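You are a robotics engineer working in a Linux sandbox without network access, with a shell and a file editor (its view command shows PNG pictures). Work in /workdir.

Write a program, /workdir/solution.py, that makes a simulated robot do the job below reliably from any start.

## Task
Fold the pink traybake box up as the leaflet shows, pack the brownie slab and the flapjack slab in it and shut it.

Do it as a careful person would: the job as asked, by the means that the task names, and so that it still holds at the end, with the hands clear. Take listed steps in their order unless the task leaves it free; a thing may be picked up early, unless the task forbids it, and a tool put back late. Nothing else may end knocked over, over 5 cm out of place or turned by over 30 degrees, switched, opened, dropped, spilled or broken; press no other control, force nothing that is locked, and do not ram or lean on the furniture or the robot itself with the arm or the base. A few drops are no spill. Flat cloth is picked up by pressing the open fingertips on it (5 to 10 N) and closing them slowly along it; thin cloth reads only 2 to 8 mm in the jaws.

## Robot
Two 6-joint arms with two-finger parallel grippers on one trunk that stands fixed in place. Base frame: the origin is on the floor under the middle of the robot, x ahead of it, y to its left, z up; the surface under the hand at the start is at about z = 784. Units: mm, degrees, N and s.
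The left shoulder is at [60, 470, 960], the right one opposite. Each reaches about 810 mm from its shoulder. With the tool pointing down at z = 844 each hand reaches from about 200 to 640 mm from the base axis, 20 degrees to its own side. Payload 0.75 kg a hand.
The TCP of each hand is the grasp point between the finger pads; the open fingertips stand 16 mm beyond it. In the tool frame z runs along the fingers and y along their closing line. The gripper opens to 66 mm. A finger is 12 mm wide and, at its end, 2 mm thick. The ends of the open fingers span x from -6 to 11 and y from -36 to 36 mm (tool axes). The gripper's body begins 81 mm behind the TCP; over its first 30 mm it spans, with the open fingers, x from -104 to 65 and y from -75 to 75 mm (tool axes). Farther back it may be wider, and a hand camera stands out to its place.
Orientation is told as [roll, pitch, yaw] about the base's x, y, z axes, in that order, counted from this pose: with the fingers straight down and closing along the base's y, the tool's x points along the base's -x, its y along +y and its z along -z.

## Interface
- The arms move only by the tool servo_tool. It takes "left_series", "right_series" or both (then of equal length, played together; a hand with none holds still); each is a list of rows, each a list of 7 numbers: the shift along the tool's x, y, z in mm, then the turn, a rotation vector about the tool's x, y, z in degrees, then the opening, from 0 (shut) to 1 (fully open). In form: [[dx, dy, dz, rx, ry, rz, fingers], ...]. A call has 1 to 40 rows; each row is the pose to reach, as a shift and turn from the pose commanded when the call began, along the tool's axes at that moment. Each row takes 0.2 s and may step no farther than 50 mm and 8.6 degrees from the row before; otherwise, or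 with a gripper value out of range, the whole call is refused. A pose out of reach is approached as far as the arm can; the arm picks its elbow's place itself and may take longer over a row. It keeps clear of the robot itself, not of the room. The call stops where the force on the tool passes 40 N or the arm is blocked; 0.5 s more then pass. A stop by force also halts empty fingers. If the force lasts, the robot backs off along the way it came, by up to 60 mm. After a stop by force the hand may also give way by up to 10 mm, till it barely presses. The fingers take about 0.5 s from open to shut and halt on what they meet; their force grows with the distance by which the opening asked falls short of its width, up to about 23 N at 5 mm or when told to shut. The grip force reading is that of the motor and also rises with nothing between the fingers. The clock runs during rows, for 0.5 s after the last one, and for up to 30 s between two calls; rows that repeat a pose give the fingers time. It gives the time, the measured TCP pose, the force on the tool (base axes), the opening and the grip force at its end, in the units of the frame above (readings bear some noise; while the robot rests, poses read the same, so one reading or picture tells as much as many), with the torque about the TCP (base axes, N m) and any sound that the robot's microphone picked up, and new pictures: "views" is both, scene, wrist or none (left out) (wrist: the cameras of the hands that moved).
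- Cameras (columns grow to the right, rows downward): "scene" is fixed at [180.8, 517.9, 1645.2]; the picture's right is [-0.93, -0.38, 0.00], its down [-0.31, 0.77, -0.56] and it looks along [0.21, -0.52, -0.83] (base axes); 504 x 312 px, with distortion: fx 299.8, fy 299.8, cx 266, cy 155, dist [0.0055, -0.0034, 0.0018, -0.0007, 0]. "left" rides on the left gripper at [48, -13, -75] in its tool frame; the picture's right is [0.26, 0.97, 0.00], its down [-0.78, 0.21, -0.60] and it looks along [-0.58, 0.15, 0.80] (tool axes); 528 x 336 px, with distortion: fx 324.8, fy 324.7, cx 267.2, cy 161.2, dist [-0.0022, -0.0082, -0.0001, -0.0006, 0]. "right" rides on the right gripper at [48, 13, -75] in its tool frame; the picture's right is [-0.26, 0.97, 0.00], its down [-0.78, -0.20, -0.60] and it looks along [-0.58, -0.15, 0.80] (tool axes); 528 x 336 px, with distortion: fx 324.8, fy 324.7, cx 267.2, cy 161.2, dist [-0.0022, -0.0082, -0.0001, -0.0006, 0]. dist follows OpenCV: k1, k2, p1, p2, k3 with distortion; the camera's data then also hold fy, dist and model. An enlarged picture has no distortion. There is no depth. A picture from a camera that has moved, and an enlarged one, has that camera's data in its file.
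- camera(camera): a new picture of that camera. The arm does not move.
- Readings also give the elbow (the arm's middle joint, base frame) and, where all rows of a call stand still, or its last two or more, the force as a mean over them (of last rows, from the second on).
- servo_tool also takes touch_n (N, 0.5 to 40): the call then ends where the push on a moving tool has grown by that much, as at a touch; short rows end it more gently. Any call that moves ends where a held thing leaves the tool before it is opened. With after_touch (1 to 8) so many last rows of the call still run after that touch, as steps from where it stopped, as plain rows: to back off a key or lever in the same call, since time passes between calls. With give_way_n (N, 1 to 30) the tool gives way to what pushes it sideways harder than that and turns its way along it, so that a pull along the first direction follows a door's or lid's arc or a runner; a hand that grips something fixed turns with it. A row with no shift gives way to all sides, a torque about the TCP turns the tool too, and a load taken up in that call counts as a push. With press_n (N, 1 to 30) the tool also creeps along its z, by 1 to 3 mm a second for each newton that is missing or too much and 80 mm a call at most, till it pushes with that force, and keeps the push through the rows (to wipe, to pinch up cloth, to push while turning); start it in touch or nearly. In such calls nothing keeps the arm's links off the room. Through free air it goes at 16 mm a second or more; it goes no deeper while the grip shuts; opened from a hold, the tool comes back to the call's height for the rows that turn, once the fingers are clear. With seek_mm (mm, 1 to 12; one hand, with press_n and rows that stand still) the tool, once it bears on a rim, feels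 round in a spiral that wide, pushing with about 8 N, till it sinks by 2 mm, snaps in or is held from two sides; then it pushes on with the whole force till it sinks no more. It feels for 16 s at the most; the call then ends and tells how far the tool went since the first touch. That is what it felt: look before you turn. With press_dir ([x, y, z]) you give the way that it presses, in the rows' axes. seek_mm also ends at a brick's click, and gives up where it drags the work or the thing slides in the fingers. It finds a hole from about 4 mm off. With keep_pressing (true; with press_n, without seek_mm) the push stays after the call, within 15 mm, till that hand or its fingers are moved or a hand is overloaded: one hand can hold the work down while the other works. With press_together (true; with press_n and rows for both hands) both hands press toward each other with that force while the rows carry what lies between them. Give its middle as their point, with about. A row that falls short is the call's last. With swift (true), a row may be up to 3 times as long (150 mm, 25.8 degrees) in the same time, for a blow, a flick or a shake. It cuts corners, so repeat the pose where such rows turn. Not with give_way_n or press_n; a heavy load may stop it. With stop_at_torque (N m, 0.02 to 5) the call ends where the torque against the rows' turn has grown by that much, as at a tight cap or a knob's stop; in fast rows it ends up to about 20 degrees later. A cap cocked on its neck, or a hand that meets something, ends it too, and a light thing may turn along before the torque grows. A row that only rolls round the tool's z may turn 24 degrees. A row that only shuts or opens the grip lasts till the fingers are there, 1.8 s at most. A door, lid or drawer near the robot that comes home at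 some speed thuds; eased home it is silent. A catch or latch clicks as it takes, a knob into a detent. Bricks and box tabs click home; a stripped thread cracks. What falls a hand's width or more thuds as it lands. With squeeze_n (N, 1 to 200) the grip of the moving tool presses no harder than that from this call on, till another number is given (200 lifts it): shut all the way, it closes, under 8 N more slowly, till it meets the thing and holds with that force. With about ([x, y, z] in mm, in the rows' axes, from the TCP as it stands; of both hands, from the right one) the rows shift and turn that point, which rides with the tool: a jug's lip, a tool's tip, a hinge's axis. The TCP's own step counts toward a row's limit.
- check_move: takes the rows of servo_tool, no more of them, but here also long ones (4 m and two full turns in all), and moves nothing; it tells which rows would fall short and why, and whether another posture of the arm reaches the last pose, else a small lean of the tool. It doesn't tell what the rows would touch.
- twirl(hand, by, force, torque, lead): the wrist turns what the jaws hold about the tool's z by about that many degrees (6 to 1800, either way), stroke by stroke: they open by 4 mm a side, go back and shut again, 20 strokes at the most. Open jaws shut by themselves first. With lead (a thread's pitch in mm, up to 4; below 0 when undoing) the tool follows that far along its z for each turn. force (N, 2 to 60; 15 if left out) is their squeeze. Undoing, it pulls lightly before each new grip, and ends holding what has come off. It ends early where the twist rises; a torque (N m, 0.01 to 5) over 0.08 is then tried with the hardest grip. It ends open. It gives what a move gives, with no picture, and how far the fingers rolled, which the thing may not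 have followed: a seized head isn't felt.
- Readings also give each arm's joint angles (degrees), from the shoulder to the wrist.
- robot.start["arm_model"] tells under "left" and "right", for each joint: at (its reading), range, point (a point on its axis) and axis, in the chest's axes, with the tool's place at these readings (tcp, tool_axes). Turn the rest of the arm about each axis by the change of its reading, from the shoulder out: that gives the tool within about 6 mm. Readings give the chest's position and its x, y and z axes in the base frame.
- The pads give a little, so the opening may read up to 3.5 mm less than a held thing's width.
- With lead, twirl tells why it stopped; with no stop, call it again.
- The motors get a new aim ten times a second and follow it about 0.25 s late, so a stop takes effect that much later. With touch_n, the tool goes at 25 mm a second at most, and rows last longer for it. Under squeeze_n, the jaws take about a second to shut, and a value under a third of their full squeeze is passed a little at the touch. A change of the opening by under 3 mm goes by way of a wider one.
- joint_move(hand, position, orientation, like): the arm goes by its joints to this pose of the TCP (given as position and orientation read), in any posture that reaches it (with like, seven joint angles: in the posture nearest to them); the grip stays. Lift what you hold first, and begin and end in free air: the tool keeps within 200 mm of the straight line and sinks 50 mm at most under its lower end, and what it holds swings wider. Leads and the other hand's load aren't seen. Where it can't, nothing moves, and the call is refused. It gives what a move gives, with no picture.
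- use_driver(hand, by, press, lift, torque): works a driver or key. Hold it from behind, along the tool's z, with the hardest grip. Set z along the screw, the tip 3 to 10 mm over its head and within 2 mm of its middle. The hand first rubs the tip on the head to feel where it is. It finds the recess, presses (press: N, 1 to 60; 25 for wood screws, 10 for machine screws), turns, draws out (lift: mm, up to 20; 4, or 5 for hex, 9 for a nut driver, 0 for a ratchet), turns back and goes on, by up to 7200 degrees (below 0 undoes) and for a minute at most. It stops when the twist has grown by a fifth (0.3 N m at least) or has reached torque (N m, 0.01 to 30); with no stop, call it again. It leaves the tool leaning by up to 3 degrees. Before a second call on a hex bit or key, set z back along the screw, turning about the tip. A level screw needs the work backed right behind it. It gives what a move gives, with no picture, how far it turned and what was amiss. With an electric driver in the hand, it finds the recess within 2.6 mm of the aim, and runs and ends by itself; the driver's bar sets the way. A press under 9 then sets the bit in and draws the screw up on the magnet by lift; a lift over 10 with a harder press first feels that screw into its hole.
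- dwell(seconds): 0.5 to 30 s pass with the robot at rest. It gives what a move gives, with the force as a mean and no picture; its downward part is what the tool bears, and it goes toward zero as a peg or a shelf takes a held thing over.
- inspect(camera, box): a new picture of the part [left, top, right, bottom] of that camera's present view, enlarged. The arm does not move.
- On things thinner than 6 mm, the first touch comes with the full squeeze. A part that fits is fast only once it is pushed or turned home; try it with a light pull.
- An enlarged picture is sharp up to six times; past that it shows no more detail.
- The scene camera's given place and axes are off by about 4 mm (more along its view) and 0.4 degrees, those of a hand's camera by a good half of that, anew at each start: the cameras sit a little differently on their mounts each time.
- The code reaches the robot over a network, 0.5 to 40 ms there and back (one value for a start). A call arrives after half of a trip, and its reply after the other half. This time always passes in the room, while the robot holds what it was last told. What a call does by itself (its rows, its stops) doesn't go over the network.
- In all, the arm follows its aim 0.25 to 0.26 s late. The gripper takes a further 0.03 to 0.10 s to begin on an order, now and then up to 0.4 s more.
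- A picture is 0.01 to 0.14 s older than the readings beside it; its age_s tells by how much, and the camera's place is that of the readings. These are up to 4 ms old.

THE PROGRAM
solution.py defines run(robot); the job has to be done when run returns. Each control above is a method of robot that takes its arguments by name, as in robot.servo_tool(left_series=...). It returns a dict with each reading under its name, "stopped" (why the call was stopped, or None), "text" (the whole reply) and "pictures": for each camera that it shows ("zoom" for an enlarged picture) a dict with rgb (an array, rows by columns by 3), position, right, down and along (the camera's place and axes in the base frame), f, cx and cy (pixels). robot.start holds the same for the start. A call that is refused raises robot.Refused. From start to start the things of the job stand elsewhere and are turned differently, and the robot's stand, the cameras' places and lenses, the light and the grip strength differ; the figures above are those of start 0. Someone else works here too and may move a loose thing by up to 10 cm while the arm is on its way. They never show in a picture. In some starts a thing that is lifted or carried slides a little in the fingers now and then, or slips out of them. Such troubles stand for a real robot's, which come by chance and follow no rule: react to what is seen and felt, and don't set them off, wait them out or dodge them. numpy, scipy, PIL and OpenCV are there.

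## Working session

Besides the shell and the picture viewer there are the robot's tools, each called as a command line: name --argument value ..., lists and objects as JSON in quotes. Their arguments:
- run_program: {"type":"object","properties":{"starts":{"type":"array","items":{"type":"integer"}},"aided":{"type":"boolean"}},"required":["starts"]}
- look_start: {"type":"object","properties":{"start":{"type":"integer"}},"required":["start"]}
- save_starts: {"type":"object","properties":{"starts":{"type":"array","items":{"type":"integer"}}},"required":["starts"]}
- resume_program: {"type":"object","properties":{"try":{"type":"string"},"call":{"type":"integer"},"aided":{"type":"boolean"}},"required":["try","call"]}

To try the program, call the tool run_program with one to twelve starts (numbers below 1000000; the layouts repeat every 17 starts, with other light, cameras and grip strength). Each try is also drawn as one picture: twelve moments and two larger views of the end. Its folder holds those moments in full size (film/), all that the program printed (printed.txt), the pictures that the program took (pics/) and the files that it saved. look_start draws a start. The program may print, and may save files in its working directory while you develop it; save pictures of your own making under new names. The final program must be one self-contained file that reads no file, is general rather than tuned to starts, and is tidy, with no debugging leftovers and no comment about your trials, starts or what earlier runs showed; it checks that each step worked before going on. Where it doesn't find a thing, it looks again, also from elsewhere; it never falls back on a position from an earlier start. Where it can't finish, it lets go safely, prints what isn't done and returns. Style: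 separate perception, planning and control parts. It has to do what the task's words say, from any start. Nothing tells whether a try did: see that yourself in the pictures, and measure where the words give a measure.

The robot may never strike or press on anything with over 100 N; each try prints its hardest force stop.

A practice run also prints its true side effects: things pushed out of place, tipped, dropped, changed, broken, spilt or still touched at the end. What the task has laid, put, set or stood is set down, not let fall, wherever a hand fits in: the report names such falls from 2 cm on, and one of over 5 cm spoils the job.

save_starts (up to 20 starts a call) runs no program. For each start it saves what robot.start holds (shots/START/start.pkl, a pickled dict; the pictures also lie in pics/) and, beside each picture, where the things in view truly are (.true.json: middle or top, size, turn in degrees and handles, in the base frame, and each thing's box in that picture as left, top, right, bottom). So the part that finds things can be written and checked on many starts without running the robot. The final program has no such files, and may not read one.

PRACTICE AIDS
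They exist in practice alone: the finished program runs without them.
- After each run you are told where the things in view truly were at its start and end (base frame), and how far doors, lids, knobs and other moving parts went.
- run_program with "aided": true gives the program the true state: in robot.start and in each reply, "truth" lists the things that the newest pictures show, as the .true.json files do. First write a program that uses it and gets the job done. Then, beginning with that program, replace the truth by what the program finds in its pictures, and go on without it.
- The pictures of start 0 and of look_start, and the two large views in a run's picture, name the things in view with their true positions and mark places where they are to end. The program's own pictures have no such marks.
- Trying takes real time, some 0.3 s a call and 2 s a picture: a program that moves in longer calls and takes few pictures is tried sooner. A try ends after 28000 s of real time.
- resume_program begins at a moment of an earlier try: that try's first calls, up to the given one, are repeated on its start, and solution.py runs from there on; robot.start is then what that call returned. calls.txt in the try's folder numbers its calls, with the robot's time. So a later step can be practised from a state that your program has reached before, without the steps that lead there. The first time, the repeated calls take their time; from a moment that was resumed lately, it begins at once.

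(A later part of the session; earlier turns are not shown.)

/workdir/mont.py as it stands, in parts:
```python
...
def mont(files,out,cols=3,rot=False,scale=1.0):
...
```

```bash
cd /workdir; cat src/e_job.py
```

```text
class Worker:
    """Looks at the box, and moves the hands about it in its frame."""

    HOLD = 18.0  # force with which a hand holds the box down

    def __init__(self, robot):
        self.rig = Rig(robot)
        self.eyes = Eyes(self.rig)
        self.frame, self.angles = Frame.on_table(0, 0, 0), dict.fromkeys(CREASES, 0.0)
        self.found, self.fixed, self.last_seen, self.creased = False, {}, {}, set()

    def ensure(self, goal, done, act, enough=None, tries=3):
        """Acts till a goal is reached. After the last try, `enough` tells whether the job can go on all the same."""
        for attempt in range(tries):
            if done():
                return
            try:
                act(attempt)
            except Trouble as trouble:
                print(f"Trouble while trying to {goal}: {trouble}")
                self.back_off()
                if self.found:
                    self.look_again([name for name in CREASES if name in goal or name in self.creased
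                                     or abs(self.angles[name]) > 5])
        if not (enough or done)():
            raise Failure(f"couldn't {goal}")

    # ---- looking ----

    def sees(self, *changed, guesses=({},), close_up=False):
        """Tries to find where the box is now, and how far the creases that have been worked on are folded."""
        boxes = [Box(self.frame, {**self.angles, **guess}) for guess in guesses]
        free = [name for name in changed if name not in self.fixed]
        result = follow_likeliest(boxes, self.eyes.all_showing(boxes[0], close_up), free)
        if result:
            self.frame, self.angles = result.box.frame, {**result.box.angles, **self.fixed}
            self.last_seen = dict(self.angles)
            self.creased.update(name for name in free if abs(self.angles[name]) > 5)
        return bool(result)

    def look(self, *changed, **options):
        if not self.sees(*changed, **options):
            raise Trouble("the box doesn't look as it should")

    def look_whether_folded(self, *changed):
        self.look(*changed, guesses=({}, self.last_seen))

    def look_again(self, changed):
        for y in (40, 150, -50):
            self.hover("left", vantage(y, 250))
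            if self.sees(*changed, guesses=({}, self.last_seen)):
                return
        raise Failure("lost sight of the box")

    def look_around(self, find, from_afar=True):
        """What `find` makes of the scene camera's picture or, failing that, of pictures taken from elsewhere."""
        def in_scene():
            return find(self.eyes.scene(table_grid(100.0)[1:-1, 1:-1].reshape(-1, 3))) if from_afar else None

        found = in_scene()
        if from_afar and not found:
            self.park(*HANDS)
            found = in_scene()
        for x, y in product((390, 290, 490, 590), (-200, 20)):
            if found:
                break
            self.make_way("right", self.frame.into((x, y, 0))[1])
            self.hover("right", overview(self.rig.arms["right"].model, x, y).placed(self.frame.inverse()))
            found = find(self.eyes.hand("right")) or in_scene()
        return found

    # ---- moving ----

    def pose(self, hand):
        return self.rig.arms[hand].pose.placed(self.frame.inverse())

    def move(self, hand, *path, **options):
        self.rig.move(**{hand: [pose.placed(self.frame) for pose in path]}, **options)

    def move_both(self, left, right, **options):
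        self.rig.move(*[[pose.placed(self.frame) for pose in path] for path in (left, right)], **options)

    def rise(self, hand, y_to=None):
        """Takes a hand straight up, high enough to pass over the box."""
        if self.rig.arms[hand].width > self.pose(hand).gap + 3:
            self.rig.release(hand, 20)
        pose = self.pose(hand).pressing(0)
        clear = above(pose, clear_height(self.angles, pose.p[1], pose.p[1] if y_to is None else y_to))
        if clear.p[2] > pose.p[2] + 3:
            clear = within_reach(hand, clear.placed(self.frame)).placed(self.frame.inverse())
            self.move(hand, pose, pose.toward(clear, 0.1), clear)

    def hover(self, hand, pose):
        """Takes a hand over the box to a pose, or to right above it if it is low."""
        self.rise(hand, pose.p[1])
        clear = above(pose, clear_height(self.angles, self.pose(hand).p[1], pose.p[1]))
        self.rig.swing(**{hand: pose.at_height(max(pose.p[2], clear.p[2])).placed(self.frame)})

    def approach(self, hand, pose):
        """Hovers over a pose, and makes sure that the box is still where it was."""
        self.hover(hand, pose)
        before = self.frame
        self.look()
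        if off_place(self.frame, before) > 1.5:
            raise Trouble("the box has been moved")

    def make_way(self, hand, y):
        """Takes the other hand aside if it is near where this one is to go."""
        if (self.pose(OTHER[hand]).p[1] - y) * MIRROR[hand] < 150:
            self.hover(OTHER[hand], vantage(y + 170 * MIRROR[hand]))

    def park(self, *hands):
        for hand in hands:
            if np.linalg.norm(self.rig.arms[hand].pose.p - parked(hand).p) > 30:
                self.hover(hand, parked(hand).placed(self.frame.inverse()))

    def back_off(self):
        """Lets go, draws both hands back along their fingers and parks them."""
        for hand, step in product(HANDS, (self.draw_back, self.park)):
            try:
                step(hand)
            except Trouble as trouble:
                print(f"Trouble while taking the {hand} hand away: {trouble}")

    def draw_back(self, hand):
        if self.pose(hand).p[2] < 200:
            self.rig.release(hand, 12)
            pose = self.rig.arms[hand].pose.pressing(0).shifted(z=4)
            self.rig.move(**{hand: [pose, within_reach(hand, pose.shifted(*(-50 * pose.R[:, 2])))]})

    def holds(self, hand, pose):
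        now = self.pose(hand)
        return now.force[2] < -3 and np.linalg.norm(now.p - pose.p) < 15

    def hold(self, hand, pose, force=HOLD):
        """Holds the box down with shut fingertips."""
        if not self.holds(hand, pose):
            self.make_way(hand, pose.p[1])
            self.approach(hand, pose.opened(OPEN))
            shut = self.pose(hand).opened(0)
            self.move(hand, shut, shut, shut, pose.shifted(z=14), pose.shifted(z=5), pose, pose.pressing(force))

    def grip_wall(self):
        """The right hand holds the box by its locked front wall."""
        if not self.holds("right", WALL_GRIP):
            self.make_way("right", WALL_GRIP.p[1] + 40)
            self.approach("right", WALL_GRIP.opened(30))
            self.move("right", WALL_GRIP.opened(30).at_height(70), WALL_GRIP.opened(30))
            self.move("right", WALL_GRIP, WALL_GRIP, WALL_GRIP.pressing(5))
            if not 5 < self.rig.arms["right"].width < 14:
                raise Trouble("the front wall isn't in the jaws")

    def stroke(self, hand, stroke, seconds):
        """Folds a panel, holds it so for the crease to set, and lets it come back."""
        self.hover(hand, stroke.entry[0])
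        if len(stroke.entry) > 1:
            self.move(hand, stroke.entry[0].shifted(z=22), stroke.entry[0].shifted(z=10))
            self.move(hand, *stroke.entry, *stroke.path[:2], step=4)
            self.move(hand, *stroke.path[2:], step=15)
        else:
            self.move(hand, *stroke.entry, *stroke.path, step=15)
        self.rig.wait(seconds)
        self.move(hand, *stroke.back)


class Job(Worker):
    """The steps of the job, each with its check."""

    DRAG = 12.0  # force with which fingertips bear on the box to drag it
    GENTLE = 3.5  # squeeze that holds a slab without denting it

    def __init__(self, robot):
        super().__init__(robot)
        self.views, self.blanks, self.slabs = [], [], {}
        self.place = None

    @property
    def locked(self):
        return "inner wall" in self.fixed

    # ---- finding the blank, and calibrating on it ----

    def survey(self):
        for hand in HANDS:
            self.rig.jump(hand, parked(hand))
        self.ensure("calibrate the arms", lambda: self.agreeing_views() >= 5, self.study_blank)
        picture = self.eyes.scene(table_grid(100.0)[1:-1, 1:6].reshape(-1, 3))
        self.slabs = {name: slab for name in SLABS if (slab := find_slab(picture, name, self.frame))}

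    def square_up(self):
        self.bring_to(work_place((185, 215), 201, self.slabs.values()))
        self.ensure("calibrate the arms", lambda: self.agreeing_views() >= 11, self.study_blank)

    def agreeing_views(self):
        return min(sum(view.hand == hand for view in self.views) for hand in HANDS)

    def find_blank(self):
        blank = self.look_around(lambda picture: find_blank([picture]))
        if not blank:
            raise Failure("couldn't find the flat box")
        self.frame, self.found = blank.frame, True
        return Box(self.frame, dict.fromkeys(CREASES, 0.0))

    def study_blank(self, _):
        """Both hands view the blank from several sides. That calibrates the arms, and then the scene camera."""
        self.park(*HANDS)
        blank, views = self.find_blank(), list(self.views)
        for hand, arm in self.rig.arms.items():
            self.park(OTHER[hand])
            used = [arm.joints] + [view.joints for view in views if view.hand == hand]
            for pose in viewpoints(arm.model, blank.frame, 8, used):
                with suppress(Trouble):
                    self.rig.swing(**{hand: pose})
                    views.append(View(hand, arm.joints, self.eyes.hand(hand, (10, 3)), len(self.blanks)))
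        self.park(*HANDS)
        if off_place(self.find_blank().frame, blank.frame) > 0.4:
            raise Trouble("the box has been moved")
        models = {hand: arm.model for hand, arm in self.rig.arms.items()}
        models, self.blanks, self.views = calibrate(views, self.blanks + [blank], models)
        for hand, arm in self.rig.arms.items():
            arm.model = models[hand]
            arm.restart(arm.pose.gap)
        self.frame = self.blanks[-1].frame
        picture = self.eyes.scene(self.frame.out(box_corners({})))
        picture.frame, picture.doubt = self.eyes.given_scene_frame, (6, 0.4)
        if locate_camera(picture, self.blanks[-1], 36) is not None:
            self.eyes.cameras["scene"].frame = picture.frame

    # ---- moving the box to where both hands reach it ----

    def bring_to(self, place, slack=1.0):
        self.place = place
        self.ensure("bring the box within reach", lambda: off_place(self.frame, place) < slack, self.drag,
                    enough=lambda: off_place(self.frame, place) < 3, tries=3)

    def keep_in_place(self):
        self.bring_to(self.place, 1.8)

    def drag(self, _):
        if self.locked and ease("right", WALL_GRIP.placed(self.frame)) > 3:
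            self.grip_wall()
            paths = {"right": [self.pose("right").placed(frame) for frame in glide(self.frame, self.place, 6)]}
        else:
            spots = {"left": (0, 170), "right": (0, -120)}
            if self.angles["front wall"] > 15 or drag_path("right", spots["right"], [self.frame])[0].R[2, 2] > -cos(56):
                spots = {"left": (0, 170 if self.locked else 20)}
                self.park("right")
            for hand, spot in spots.items():
                self.hold(hand, drag_path(hand, spot, [self.frame])[0].placed(self.frame.inverse()), self.DRAG)
            frames = glide(self.frame, self.place, 6)
            paths = {hand: [pose.pressing(self.DRAG) for pose in drag_path(hand, self.pose(hand).p[:2], frames)]
                     for hand in spots}
        for hand, path in paths.items():
            pull = TABLE_FRICTION * -path[0].force[2] * units(path[-1].p - path[0].p)
            paths[hand] = [pose._replace(force=pose.force + pull) for pose in path] + path[-1:]
        self.rig.move(**paths, step=12, spin=3)
        self.frame = self.place
        self.look()

    # ---- folding ----

    def pinch(self, name, attempt):
        """Starts the crease of a flat panel, so that its edge stays off the table."""
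        plan, press = Pinch(name), (22, 19, 24)[attempt]
        down = plan.pose()
        self.keep_in_place()
        self.park("right")
        self.approach("left", down)
        self.move("left", down.shifted(z=18), down.shifted(z=10))
        self.move("left", down.shifted(z=3), down, *[down.pressing(press * t) for t in (0.5, 0.7, 0.85, 1)], step=5)
        self.move("left", *[pose.pressing(press) for pose in plan.closing()], squeeze_n=9)
        self.move("left", *[pose.pressing(press) for pose in plan.rolling(self.rig.arms["left"].width)])
        self.rig.wait(3)
        loose = self.pose("left").opened(min(self.rig.arms["left"].width + 6, OPEN))
        self.move("left", loose.pressing(press - 6), loose.pressing(0))
        self.move("left", *[loose.pressing(0).shifted(z=z) for z in (4, 16)], down.shifted(z=70), squeeze_n=200)
        self.angles[name] = 11.0
        self.look(name)

    def start_crease(self, name):
        self.ensure(f"lift the {name} off the table", lambda: slope(name, self.angles) > 4.5,
                    partial(self.pinch, name), enough=lambda: True)

    def fold(self, name, plan, hold, to, seconds, good):
        """Folds a panel so far beyond its place that it springs back to there."""
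        def act(attempt):
            if name in EDGES:
                self.start_crease(name)
            if hold is HOLD_LID:
                self.hold_lid_flat(HOLD_LID.shifted(y=5 * attempt))
            else:
                self.keep_in_place()
                self.hold("right", hold)
            self.stroke("left", plan(name, self.angles, to + 4 * attempt), seconds + 4 * attempt)
            self.angles[name] = rest_angle(to - 6)
            self.check_crease(name)

        self.ensure(f"fold the {name}", lambda: self.angles[name] > good, act,
                    enough=lambda: self.angles[name] > good - 12)

    def check_crease(self, name):
        if name in EDGES:
            ears = [ear for ear in CREASES if PANELS[ear].parent == name]
            self.angles.update(dict.fromkeys(ears, -17.0))  # overfolding a side bends its ears back
            self.rise("left")
            self.look_whether_folded(name, *ears)
        else:
            self.hover("left", vantage(0.7 * PANELS[name].hinge[1] + 20))
            self.look_whether_folded(PANELS[name].parent, name)

    def start_creases(self):
        for name in ("near side", "far side", "inner wall"):
            self.start_crease(name)

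    def fold_sides(self):
        for side in SIDES:
            self.fold(f"{side} side", side_fold, HOLD_BASE, 151, 12, good=86)

    def fold_ears(self):
        for side in ("far", "near"):
            self.fold(f"{side} back ear", ear_fold, HOLD_BASE, 162, 9, good=83)
        for side in SIDES:
            self.fold(f"{side} front ear", ear_fold, HOLD_FRONT_WALL[side], 160, 8, good=76)

    def right_sides(self):
        names = ("far side", "near side")

        def act(_):
            self.keep_in_place()
            self.hold("right", HOLD_FRONT_WALL["far"])
            for name in names:
                self.stroke("left", side_nudge(name), 0.5)
                self.angles[name] = 89.0
            self.hover("left", vantage(0))
            self.look(*names)

        self.angles.update({name: min(self.angles[name], 85) for name in names})
        self.ensure("set the sides upright", lambda: min(map(self.angles.get, names)) > 86, act,
                    enough=lambda: min(map(self.angles.get, names)) > 78, tries=2)

    def raise_front(self):
        def act(_):
            self.start_crease("inner wall")
            self.keep_in_place()
            self.hold("left", HOLD_TRAY)
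            self.stroke("right", front_raise(self.angles), 8)
            self.angles.update(zip(FRONT, (50, 1, 12)))
            self.look_whether_folded(*FRONT)

        self.ensure("raise the front wall", lambda: self.angles["front wall"] > 35, act)

    def lock_front(self):
        self.bring_to(work_place((70, 115), 112, self.slabs.values()))
        self.ensure("lock the inner wall's tabs", lambda: self.locked, self.lock_tabs, tries=5)

    def front_stands(self):
        return self.angles["front wall"] > 83

    def lock_tabs(self, _):
        self.keep_in_place()
        self.rig.clicked &= self.front_stands()
        if not self.rig.clicked:
            self.roll_front()
            self.close_wall()
            self.start_tabs()
            self.look_at_front()
        if self.front_stands():
            self.press_tabs_home()
            self.look_at_front()
        if self.front_stands() and self.rig.clicked:
            self.fixed = LOCKED

    def roll_front(self):
        """The right hand rolls the inner wall over the ears, and ends astride the front wall."""
        self.hold("left", HOLD_BACK_WALL)
        astride = wall_squeeze(-2, 22).shifted(y=4)
        if self.front_stands():
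            self.hover("right", wall_squeeze(-2, 34))
            self.move("right", wall_squeeze(-2, 34), astride, step=15)
        else:
            start, *path = front_roll(self.angles)
            self.hover("right", start.shifted(y=-25))
            self.move("right", start.shifted(y=-20), start)
            self.move("right", *path, astride, step=10)
        self.angles.update(SPRUNG_OPEN)

    def close_wall(self):
        """The jaws rock the inner wall till its tabs have slid over the base to their slots."""
        for _ in range(5):
            self.move("right", wall_squeeze(-4, 12), wall_squeeze(-14), wall_squeeze(-14), wall_squeeze(-2))
            if self.rig.arms["right"].width < 10.3:
                return
            self.move("right", *[wall_squeeze(0, 17)] * 2)
        raise Trouble("the inner wall doesn't come close to the front wall")

    def start_tabs(self):
        """The jaws pry the tabs down into their slots; if these don't click, the left hand helps."""
        for helped in (False, False, True, True):
            if not self.rig.clicked:
                self.move("right", *[wall_squeeze(-5, 14).shifted(y=2)] * 2)
                self.move("right", *[wall_squeeze(-5)] * 3)
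                if helped:
                    self.press_edge()
                self.move("right", *[wall_squeeze(lean).pressing(22) for lean in (-5, -2, 1, 4, 7)])
                if helped:
                    self.move("left", EDGE_PRESS, EDGE_PRESS.shifted(z=12), EDGE_PRESS.shifted(y=70, z=40))
        self.move("right", self.pose("right").opened(16).shifted(y=3).pressing(8), *[wall_squeeze(0, OPEN)] * 3)

    def press_edge(self):
        aside = EDGE_PRESS.shifted(y=70, z=40)
        self.hover("left", aside)
        self.move("left", aside, EDGE_PRESS.shifted(z=14))
        pressing = [EDGE_PRESS._replace(force=t * vec(-3, -5, -20)) for t in (0, 0.3, 0.6, 0.85, 1)]
        self.move("left", EDGE_PRESS.shifted(z=6), *pressing)

    def press_tabs_home(self):
        self.hold("left", HOLD_BACK_WALL)
        self.hover("right", TOP_PRESS)
        self.move("right", TOP_PRESS.shifted(z=5), *map(TOP_PRESS.pressing, (0, 7, 14, 18, 21, 23, 25)))
        self.rig.wait(2)
        self.move("right", TOP_PRESS.shifted(z=12), TOP_PRESS.shifted(y=-45, z=60).opened(OPEN))

    def look_at_front(self):
        self.make_way("right", -50)
        self.hover("right", vantage(-90))
        self.look(*FRONT, guesses=(SPRUNG_OPEN, LOCKED))
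        if self.front_stands():
            self.angles.update(LOCKED)

    def start_lid_creases(self):
        for name in ("near wing", "far wing", "flap"):
            self.start_crease(name)

    def raise_back(self):
        by_flap = self.angles["flap"] < 35

        def act(attempt):
            if by_flap:
                self.start_crease("flap")
            self.keep_in_place()
            self.grip_wall()
            if self.angles["back wall"] < 15:
                self.square_back_ears(attempt)
            if not by_flap and slope("lid", self.angles) < 6:
                self.lift_lid()
            self.stroke("left", (back_raise if by_flap else lid_raise)(self.angles), 10)
            self.angles.update(zip(BACK, (42, 9)))
            self.look_whether_folded(*BACK)

        self.ensure("raise the back wall and lid", lambda: self.angles["back wall"] > 33, act)

    def square_back_ears(self, attempt):
        ears = [f"{side} back ear" for side in SIDES]
        self.hover("left", vantage(110))
        self.look("lid", *ears)
        for name in ears:
            if self.angles[name] < 83 or attempt:
                self.stroke("left", ear_nudge(name), 0.5)

    def lift_lid(self):
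        """Lifts the lid by its flap, so that its edge stays off the table."""
        path = flap_lift(self.angles)
        start = path[0].opened(40)
        self.hover("left", start.shifted(*(-40 * start.R[:, 2])))
        self.move("left", start.shifted(*(-40 * start.R[:, 2])), start, step=15)
        self.move("left", path[0], path[0])
        self.move("left", *path, step=15)
        self.rig.wait(3)
        self.move("left", *[path[-1].opened(OPEN)] * 3)
        self.angles["lid"] = 8.0
        self.look(*BACK)

    # ---- packing ----

    def pack(self):
        for name, farthest in zip(SLABS, (115, 85)):
            waiting = [slab for other, slab in self.slabs.items() if not self.packed(other)]
            self.place = work_place((70, farthest), 112, waiting)
            self.ensure(f"pack the {name}", lambda: self.packed(name), partial(self.pack_slab, name), tries=6)

    def packed(self, name):
        return name in self.slabs and in_berth(name, self.frame.inverse().times(self.slabs[name]))

    def sight_slab(self, name, expected):
        """Where the right hand's camera shows a slab; it should be near where it is expected."""
        picture = self.eyes.hand("right")
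        slab = follow_slab(picture, name, expected) or find_slab(picture, name, self.frame)
        if not slab:
            raise Trouble(f"the {name} isn't where it was")
        height = TABLE_Z + CARD * in_tray(self.frame, slab) if lies_flat(slab) else slab.p[2]
        return Frame(vec(*slab.p[:2], height), about_z(expected.yaw + wrap(slab.yaw - expected.yaw, 180)))

    def sight_from_above(self, name, expected, grip):
        self.hover("right", sighting(grip).placed(self.frame.inverse().times(expected)))
        return self.sight_slab(name, expected)

    def pack_slab(self, name, attempt):
        self.slabs.pop(name, None)
        self.bring_to(self.place, 1.4)
        slab = self.look_around(lambda picture: find_slab(picture, name, self.frame), from_afar=attempt % 3 < 2)
        if not slab:
            raise Trouble(f"the {name} isn't to be seen")
        self.hover("left", vantage(180))
        for _ in range(3):
            carry = slab_carry(slab, self.frame.times(BERTH[name]))
            to_box = (carry.margin > 4 and lies_flat(slab)) or in_tray(self.frame, slab)
            if not to_box:
                carry = slab_fetch(slab, self.frame, self.slabs.values())
            slab = self.sight_from_above(name, carry.frames[0], carry.grip)
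            if off_place(slab, carry.frames[0]) < 1.5:
                grip = self.pick_up(name, slab, carry.grip)
                self.set_down(name, grip, None if to_box else carry.frames[-1])
                return

    def pick_up(self, name, slab, grip):
        """Takes a slab in the right hand; gives the hand's pose in the slab's frame."""
        wide, gap = grip.opened(SLAB[0] + 8 if in_tray(self.frame, slab) else OPEN), SLAB[0] - 13
        self.rig.move(right=[wide.shifted(z=z).placed(slab) for z in (40, 26, 26)])
        seen = self.sight_slab(name, slab) if lies_flat(slab) else slab
        if off_place(seen, slab) > 1.5:
            raise Trouble(f"the {name} has been moved")
        self.rig.move(right=[wide.shifted(z=z).placed(seen) for z in (22, 0)], step=12)
        self.rig.grasp("right", gap, self.GENTLE)
        self.check_grip(name)
        return Pose(seen.into(self.rig.arms["right"].tips.p) * (0, 1, 1), grip.R, gap)

    def check_grip(self, name):
        arm = self.rig.arms["right"]
        self.rig.carrying = arm.pose.gap + 3 < arm.width < SLAB[0] + 4
        if not self.rig.carrying:
            raise Trouble(f"the {name} isn't in the jaws")

    def held_at(self, grip):
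        return self.rig.arms["right"].tips.times(Frame(grip.p, grip.R).inverse())

    def set_down(self, name, grip, place):
        """Takes the held slab to a place on the table or, with none given, to its berth; failing that, back."""
        start = self.held_at(grip)
        self.look()
        place = place or self.frame.times(BERTH[name])
        for goal in (place, place, Frame(start.p, about_z(start.yaw))):
            try:
                self.carry(name, grip, goal)
                break
            except Trouble as trouble:
                print(f"Trouble while carrying the {name}: {trouble}")
                self.rig.wait(1.5)
                self.check_grip(name)
        self.rig.release("right", SLAB[0] + 5 - self.rig.arms["right"].width)
        self.slabs[name] = self.sight_from_above(name, goal, grip)
        self.look()

    def carry(self, name, grip, place):
        """Carries the held slab, no higher than need be, and lowers it till it rests."""
        way = [grip.placed(frame) for frame in slab_way(self.held_at(grip), place, self.frame)]
        self.rig.move(right=way + way[-1:] + [grip.shifted(z=z).placed(place) for z in (30, 24)])
        self.rig.settle("right")
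        self.check_grip(name)
        self.rig.move(right=[grip.pressing(2.5).placed(place)], step=8)

    # ---- shutting ----

    def fold_lid_panels(self):
        self.bring_to(Frame.on_table(405, -47, 0))
        for side in SIDES:
            self.fold(f"{side} wing", wing_fold, HOLD_LID, 160, 10, good=87)
        self.fold("flap", flap_fold, HOLD_LID, 110, 8, good=52)

    def hold_lid_flat(self, pose):
        """The right hand holds the sprung lid down, so that the table backs it while its wings and flap are folded."""
        if not self.holds("right", HOLD_LID):
            self.keep_in_place()
            self.hold("right", lid_laying(self.angles)[0], 0)
            self.move("right", *lid_laying(self.angles), HOLD_LID.pressing(self.HOLD), step=5)
            self.angles.update({"back wall": 0.0, "lid": 0.0})
            self.look()
        self.move("right", self.pose("right").pressing(0), pose.shifted(z=3), pose, pose.pressing(self.HOLD))

    def is_shut(self):
        return slope("lid", self.angles) > 173 and self.angles["back wall"] > 80 and self.angles["flap"] > 40

    def shut(self):
        def act(_):
            self.keep_in_place()
            self.lower_lid()
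            self.tuck_flap()
            self.press_lid()

        self.ensure("shut the lid", self.is_shut, act)

    def lower_lid(self):
        brace = front_brace()
        self.rise("right")
        self.rig.swing(right=brace.shifted(y=-25, z=35).placed(self.frame))
        self.move("right", brace.shifted(y=-8))
        start = {"back wall": np.clip(self.angles["back wall"] - 4, 38, 86), "lid": self.angles["lid"]}
        stages = blend(start, {"back wall": 90, "lid": max(20, start["lid"])}, {"lid": 60}, step=8)
        path = [lid_hold(stage["lid"], stage["back wall"]) for stage in stages]
        self.hover("left", path[0].shifted(y=150, z=100))
        self.move("left", path[0].shifted(y=130, z=100), path[0].shifted(y=60, z=25), path[0])
        self.move_both(path, [front_brace(max(0, -pose.force[1] - 1)) for pose in path], step=8)
        self.move("right", brace.shifted(y=-12))
        self.angles.update(stages[-1])
        self.sees("lid", "flap")

    def tuck_flap(self):
        lid, flap = slope("lid", self.angles) - 90, self.angles["flap"]
        start = flap_tuck(lid, flap - 22, 0)
        self.move("right", front_brace().shifted(y=-35), start.shifted(y=-40), start)
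        steps = np.linspace(0, 1, 7)
        self.move_both([lid_hold(60, brace=3.5 * t) for t in steps],
                       [flap_tuck(lid + t * (62 - lid), flap + t * (110 - flap), 4.5 * t) for t in steps], step=5)
        lids = (65, 70, 75)
        self.move_both([lid_hold(a, brace=3.5) for a in lids], [flap_tuck(a, 110, 4.5) for a in lids], step=5)
        self.move_both([lid_hold(76)] * 2, [flap_tuck(75, 100, 0), flap_tuck(75, 100, 0).shifted(y=-25, z=12)], step=8)

    def press_lid(self):
        self.move("left", *[lid_hold(a) for a in (80, 85, 90)], lid_hold(90).pressing(6), step=5)
        self.rig.wait(8)
        self.move("left", lid_hold(90).pressing(0), lid_hold(90).pressing(0).shifted(y=6, z=15), step=4)
        self.angles.update(dict.fromkeys(BACK, 90.0))
        self.move("left", self.pose("left").shifted(y=90, z=130))
        self.park("right")
        self.hover("left", vantage(0, 250))
        self.rig.wait(5)
        self.look(*BACK, close_up=True)  # from afar, the front wall's edge can pass for that of a lid left ajar


def run(robot):
    job = Job(robot)
    stages = [
        ("the box isn't folded up", (job.survey, job.square_up, job.start_creases, job.fold_sides, job.fold_ears,
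                                     job.right_sides, job.raise_front, job.lock_front, job.start_lid_creases,
                                     job.raise_back)),
        ("the slabs aren't both packed", (job.pack,)),
        ("the lid isn't shut", (job.fold_lid_panels, job.raise_back, job.shut)),
    ]
    try:
        while stages:
            for step in stages[0][1]:
                step()
            del stages[0]
        print("The box is folded, packed and shut.")
    except (Failure, Trouble) as failure:
        print(f"Not done ({failure}): {', '.join(undone for undone, _ in stages)}.")
    finally:
        job.back_off()
```

View /workdir/runs/079_start903778/film.png

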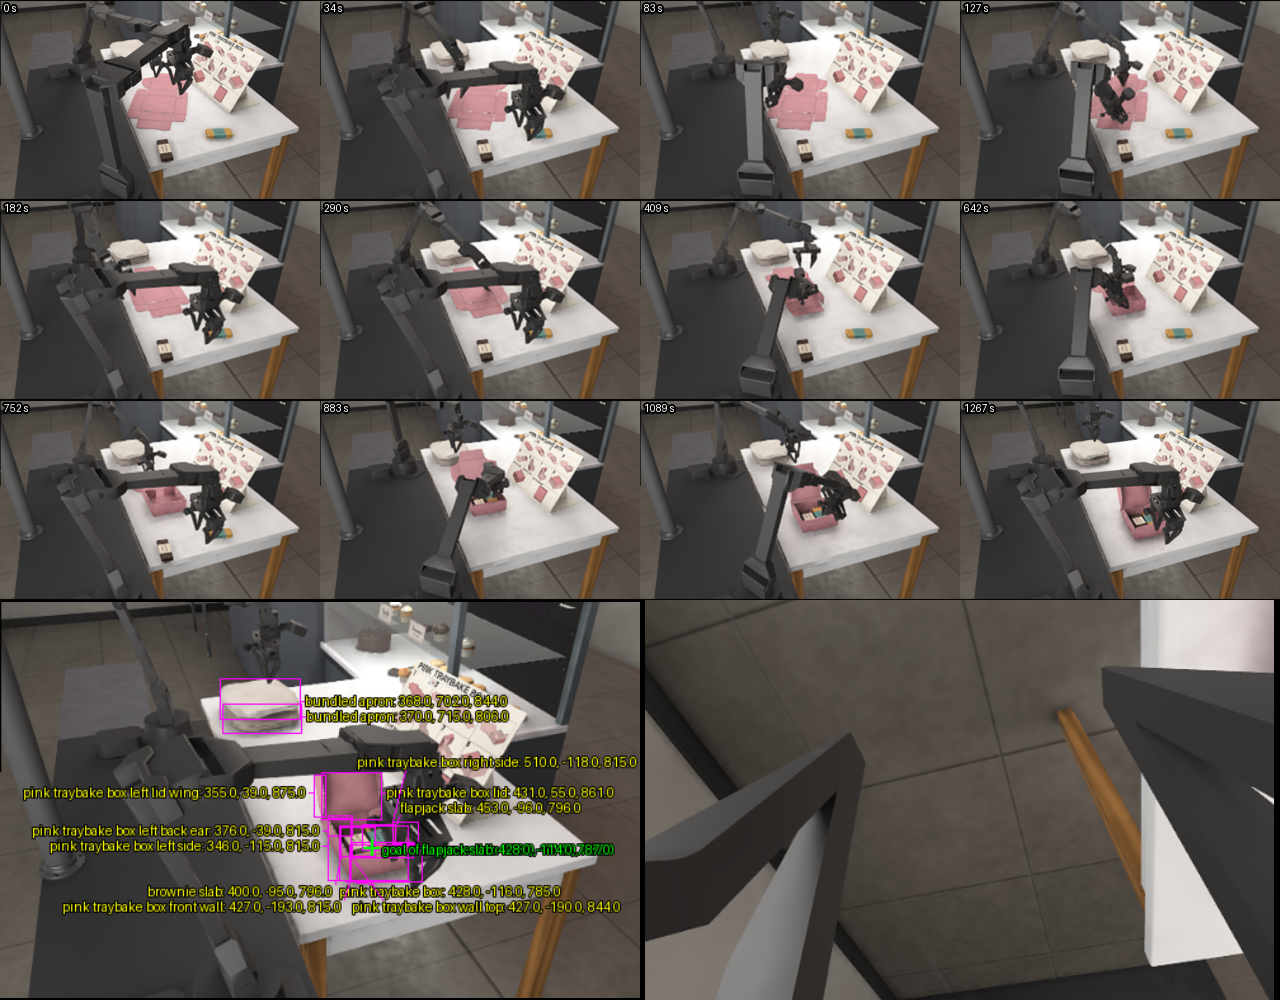

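```bash
cd /workdir; ls runs/079_start903778/pics/*.png | tail -40 | xargs -n1 basename | tr '\n' ' '; cat mont.py; tail -110 runs/079_start903778/calls.txt | tr '\n' ';'
```

```text
530_zoom.png 535_left.png 536_right.png 537_zoom.png 540_left.png 541_zoom.png 553_left.png 554_zoom.png 564_left.png 565_zoom.png 576_left.png 577_zoom.png 580_left.png 581_right.png 582_zoom.png 587_left.png 588_zoom.png 596_left.png 597_zoom.png 606_left.png 607_zoom.png 619_left.png 620_right.png 621_zoom.png 635_left.png 639_left.png 640_zoom.png 642_left.png 643_zoom.png 645_left.png 646_zoom.png 649_left.png 650_right.png 651_zoom.png 655_left.png 656_zoom.png 670_left.png 671_right.png 672_zoom.png 686_left.png import sys,cv2,numpy as np,glob,os
def mont(files,out,cols=3,rot=False,scale=1.0):
    ims=[]
    for f in files:
        im=cv2.imread(f)
        if rot: im=im[::-1,::-1].copy()
        if scale!=1: im=cv2.resize(im,None,fx=scale,fy=scale,interpolation=cv2.INTER_AREA if scale<1 else cv2.INTER_CUBIC)
        cv2.putText(im,os.path.basename(f)[:-4],(3,14),0,0.5,(0,255,255),1)
        ims.append(im)
    H=max(i.shape[0] for i in ims);W=max(i.shape[1] for i in ims)
    rows=(len(ims)+cols-1)//cols
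    o=np.zeros((H*rows,W*cols,3),np.uint8)
    for k,i in enumerate(ims): o[k//cols*H:k//cols*H+i.shape[0],k%cols*W:k%cols*W+i.shape[1]]=i
    cv2.imwrite(out,o)
if __name__=='__main__':
    a=sys.argv[1:]
    rot='-r' in a; a=[x for x in a if x!='-r']
    cols=3;scale=1.0
    for x in list(a):
        if x.startswith('-c'): cols=int(x[2:]); a.remove(x)
        if x.startswith('-s'): scale=float(x[2:]); a.remove(x)
    mont(a,'/workdir/pics/m.png',cols,rot,scale)
518 1010.6 s servo_tool;519 1012.3 s servo_tool;520 1012.3 s camera;521 1012.3 s inspect;522 1015.6 s servo_tool;523 1018.5 s servo_tool;524 1018.5 s camera;525 1018.6 s camera;526 1018.6 s inspect;527 1020.5 s servo_tool;528 1022.2 s servo_tool;529 1023.7 s servo_tool;530 1026.5 s servo_tool;531 1026.5 s camera;532 1026.5 s inspect;533 1030.5 s servo_tool;534 1032.5 s servo_tool;535 1034.2 s servo_tool;536 1037.3 s servo_tool;537 1040.8 s dwell;538 1043.0 s servo_tool;539 1043.0 s camera;540 1043.0 s inspect;541 1046.7 s servo_tool;542 1048.2 s servo_tool;543 1049.9 s servo_tool;544 1058.5 s servo_tool;545 1059.2 s servo_tool;546 1064.8 s servo_tool;547 1075.3 s dwell;548 1078.5 s servo_tool;549 1078.5 s camera;550 1078.6 s inspect;551 1084.3 s servo_tool;552 1085.0 s servo_tool;553 1086.7 s servo_tool;554 1089.1 s servo_tool;555 1091.4 s servo_tool;556 1092.7 s servo_tool;557 1094.3 s servo_tool;558 1096.9 s servo_tool;559 1101.1 s servo_tool;560 1102.2 s servo_tool;561 1102.2 s camera;562 1102.3 s camera;563 1102.3 s inspect;564 1107.1 s servo_tool;565 1112.4 s servo_tool;566 1115.0 s servo_tool;567 1116.9 s servo_tool;568 1118.6 s servo_tool;569 1127.1 s dwell;570 1129.2 s servo_tool;571 1131.4 s servo_tool;572 1132.9 s servo_tool;573 1135.5 s servo_tool;574 1137.0 s servo_tool;575 1139.5 s servo_tool;576 1145.0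 s dwell;577 1145.0 s camera;578 1149.8 s servo_tool;579 1153.6 s servo_tool;580 1153.6 s camera;581 1153.6 s inspect;582 1163.4 s servo_tool;583 1163.4 s camera;584 1163.4 s inspect;585 1173.0 s servo_tool;586 1173.1 s camera;587 1173.1 s inspect;588 1182.9 s servo_tool;589 1185.8 s servo_tool;590 1185.9 s camera;591 1185.9 s camera;592 1185.9 s inspect;593 1187.7 s servo_tool;594 1189.4 s servo_tool;595 1192.8 s servo_tool;596 1192.8 s camera;597 1192.8 s inspect;598 1194.0 s servo_tool;599 1194.7 s servo_tool;600 1196.4 s servo_tool;601 1198.7 s servo_tool;602 1201.0 s servo_tool;603 1202.4 s servo_tool;604 1203.9 s servo_tool;605 1206.4 s servo_tool;606 1208.3 s servo_tool;607 1211.0 s servo_tool;608 1216.1 s servo_tool;609 1217.2 s servo_tool;610 1217.2 s camera;611 1217.2 s camera;612 1217.3 s inspect;613 1222.7 s servo_tool;614 1229.4 s servo_tool;615 1232.0 s servo_tool;616 1233.9 s servo_tool;617 1235.7 s servo_tool;618 1244.2 s dwell;619 1246.3 s servo_tool;620 1248.4 s servo_tool;621 1250.0 s servo_tool;622 1252.5 s servo_tool;623 1254.0 s servo_tool;624 1256.2 s servo_tool;625 1261.7 s dwell;626 1261.7 s camera;627 1267.2 s servo_tool;
```

```bash
cd /workdir; P=runs/079_start903778/pics; python3 mont.py $P/{587_left,588_zoom,596_left,597_zoom,606_left,607_zoom,619_left,620_right,621_zoom,635_left,639_left,640_zoom}.png -c3 -s0.9; cp pics/m.png pics/m1.png;  python3 mont.py $P/{642_left,643_zoom,645_left,646_zoom,649_left,650_right,651_zoom,655_left,656_zoom,670_left,671_right,672_zoom,686_left}.png -c3 -s0.9; cp pics/m.png pics/m2.png
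```

```text
(no output)
```

View /workdir/pics/m1.png

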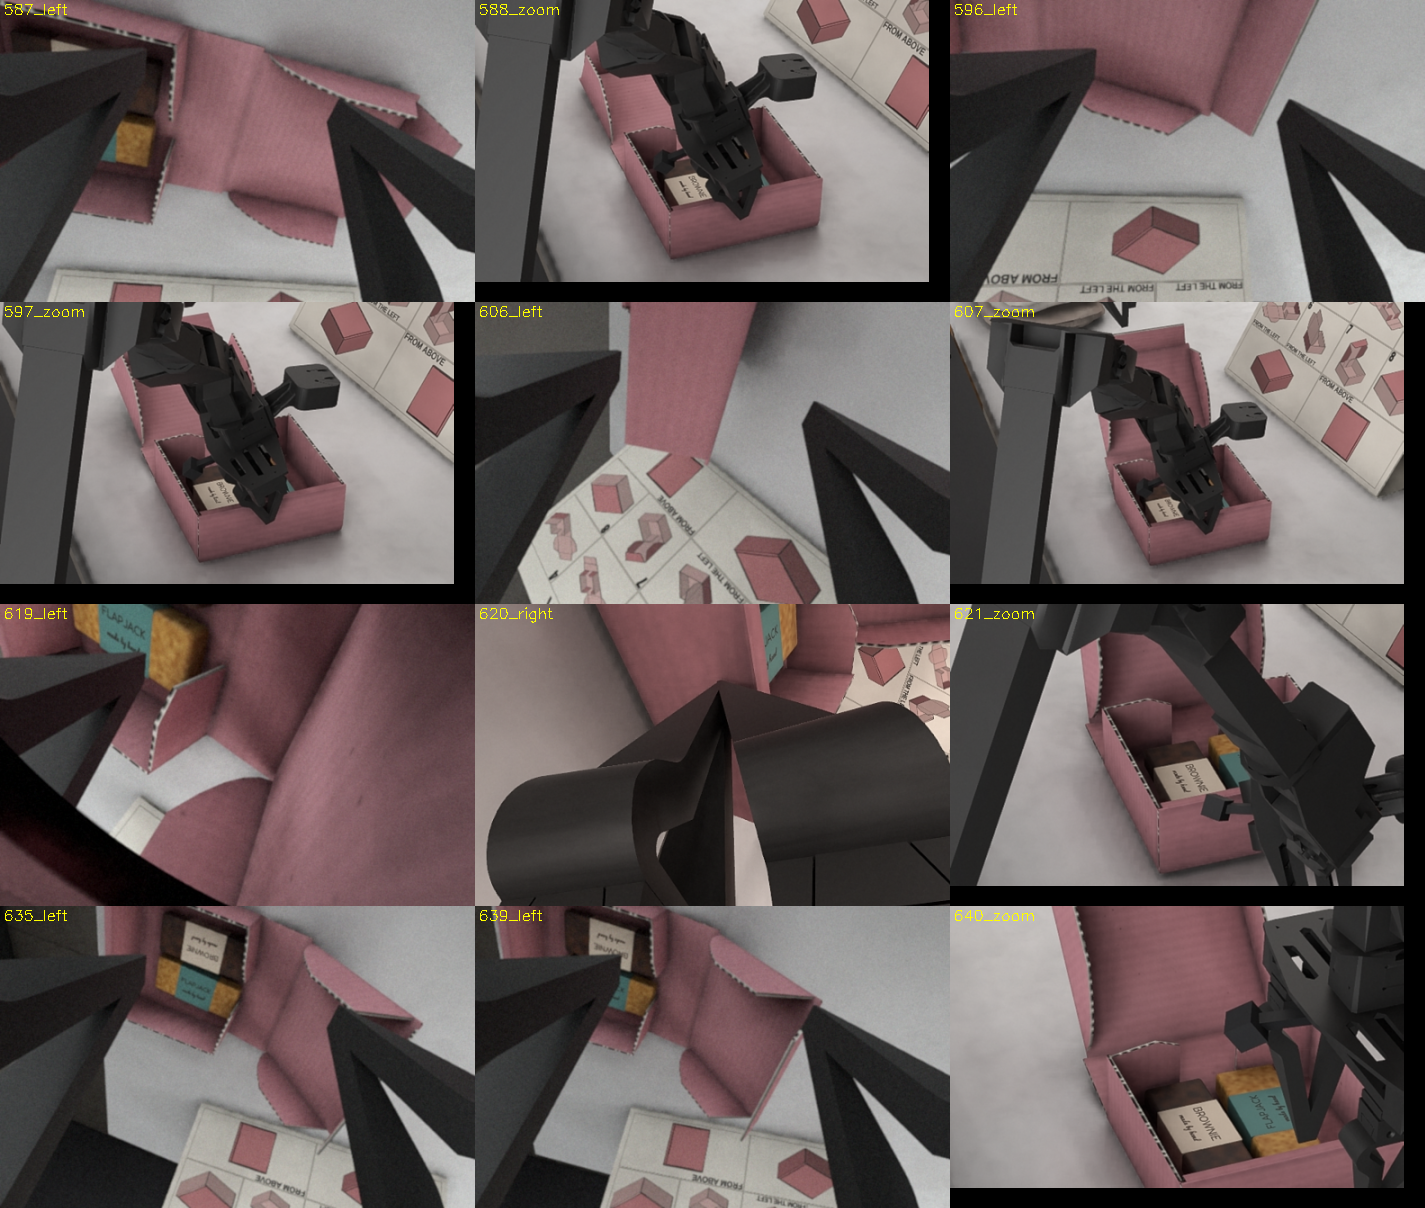

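View /workdir/pics/m2.png

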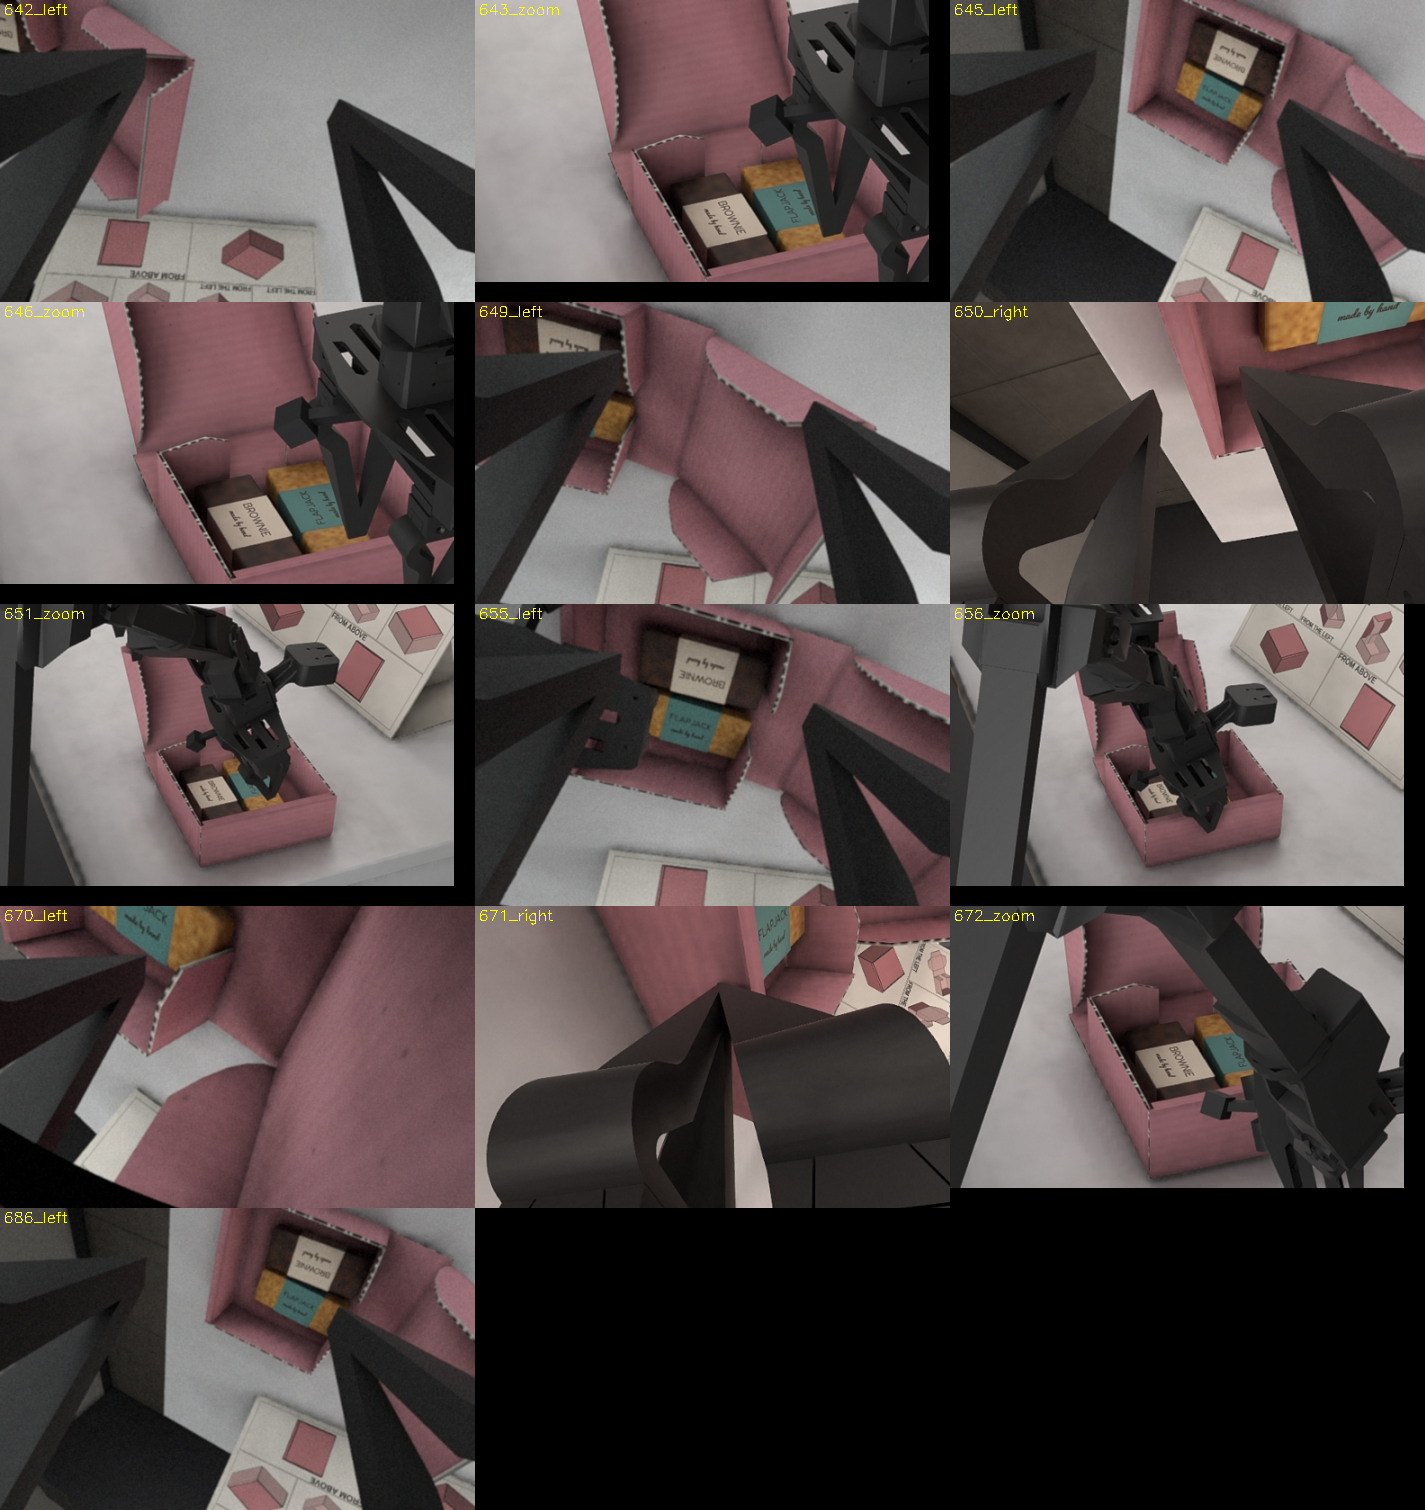

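```bash
cd /workdir; cat > t/lowered.py <<'EOF'
import sys,glob,os
sys.path.insert(0,"/workdir")
from mont import mont
kind=sys.argv[2]
files=[]
for d in sorted(glob.glob(f'/workdir/runs/{sys.argv[1]}_start*')):
    r=sorted(glob.glob(d+'/pics/*_right.png'))
    n=int(os.path.basename(r[-1])[:3])
    k={'left':n-1,'right':n,'zoom':n+1}[kind]
    f=f'{d}/pics/{k:03d}_{kind}.png'
    print(d[-12:],os.path.basename(f),os.path.exists(f))
    if os.path.exists(f): files.append(f)
mont(files,sys.argv[3],3,False,0.9)
EOF
python3 t/lowered.py 079 left pics/m1.png; python3 t/lowered.py 079 zoom pics/m2.png >/dev/null; sed -n '/^def lid_hold/,/^def flap_tuck/p;/^def flap_tuck/,/^$/p;/^def front_brace/,/^$/p;/^def lid_raise/,/^$/p;/^def back_raise/,/^$/p;/^def flap_lift/,/^$/p;/^def lid_laying/,/^$/p' src/c_planning.py
```

```text
079_start178 582_left.png True
079_start179 591_left.png True
079_start180 599_left.png True
079_start181 635_left.png True
079_start182 586_left.png True
079_start183 584_left.png True
_start274906 658_left.png True
9_start50321 619_left.png True
_start618453 608_left.png True
_start903778 670_left.png True
def back_raise(angles):
    """One finger under the flap's edge takes the lid up, and with it the back wall."""
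    stages = blend(*(dict(zip(BACK, stage)) for stage in ((0, 0, 12), (1, 1, 20), (18, 20, 22), (90, 28, 22))), step=5)
    entry, path, back = scoop("flap", angles, stages, ((-4, 20), (-4, 50)), 0.8, 72)
    return Stroke(entry, path, back + [back[-1].shifted(y=45, z=40)])

def lid_laying(angles):
    """The shut fingertips take the lid, by a spot beside its crease, down to the table."""
    stages = blend(angles, {"back wall": 0, "lid": 0}, step=6)
    return [resting_on(panel_frames(stage)["lid"].out([*HOLD_LID.p[:2], CARD]), HOLD_LID.R) for stage in stages]

def flap_lift(angles):
    """The jaws hold the standing flap and lift the lid by it."""
    path = []
    for stage in blend(angles, dict(zip(BACK, (30, 16, 50))), step=6):
        spot = panel_frames(stage)["flap"].out([*spot_on("flap", 0, 24), CARD / 2])
        path.append(Pose(spot, facing(180, 0, 90 - slope("flap", stage)), 0.0))
    return path

def lid_raise(angles):
    """The fingers come down on either side of the folded flap, and the outer one lifts the lid."""
    stages = blend(*(dict(zip(BACK, stage)) for stage in ((0, 8), (18, 24), (88, 26))), step=7)
    entry, path, back = scoop("lid", angles, stages, [(-4, 48)] * 2, 1.3, 62)
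    beyond_flap = 20 + EDGES["flap"][1] * max(cos(slope("flap", angles)), 0)
    return Stroke([entry[0].shifted(y=beyond_flap), entry[1].shifted(y=-4)], path,
                  back + [back[-1].shifted(y=80, z=10)])

def lid_hold(lid, back=90.0, brace=0.0):
    """The upper finger bears on the lid; once that is well over, the lower one stands behind the back wall."""
    frame = panel_frames({"back wall": back, "lid": lid})["lid"]
    tip = frame.out([*spot_on("lid", 0, 59), 0])
    behind_wall = np.degrees(np.arccos(np.clip((79 - tip[1]) / OPEN, 0, 1)))
    lean = min(np.interp(back + lid, (50, 110, 150), (65, 52, 36)), behind_wall)
    return finger_at(tip, facing(180, -4, lean), -1)._replace(
        force=np.interp(back + lid, (55, 110), (0, 3.6)) * frame.R[:, 2] - brace * EY)


def front_brace(push=0.0):
def front_brace(push=0.0):
    return Pose(vec(0, -79.5, 50), facing(180, -6, -55), 0.0, push * EY)
    return Pose(vec(0, -79.5, 50), facing(180, -6, -55), 0.0, push * EY)



def flap_tuck(lid, flap, push):
def flap_tuck(lid, flap, push):
    """The shut fingertips bear on the flap, pushing toward the lid's crease so that the flap turns and not the lid."""
    angles = {"back wall": 90, "lid": lid, "flap": flap}
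    pose = against("flap", angles, spot_on("flap", 0, 29), front_brace().R, 0.0, [1, -1])
    return pose._replace(force=push * unit(panel_frames(angles)["lid"].out(PANELS["lid"].hinge) - pose.p))
```

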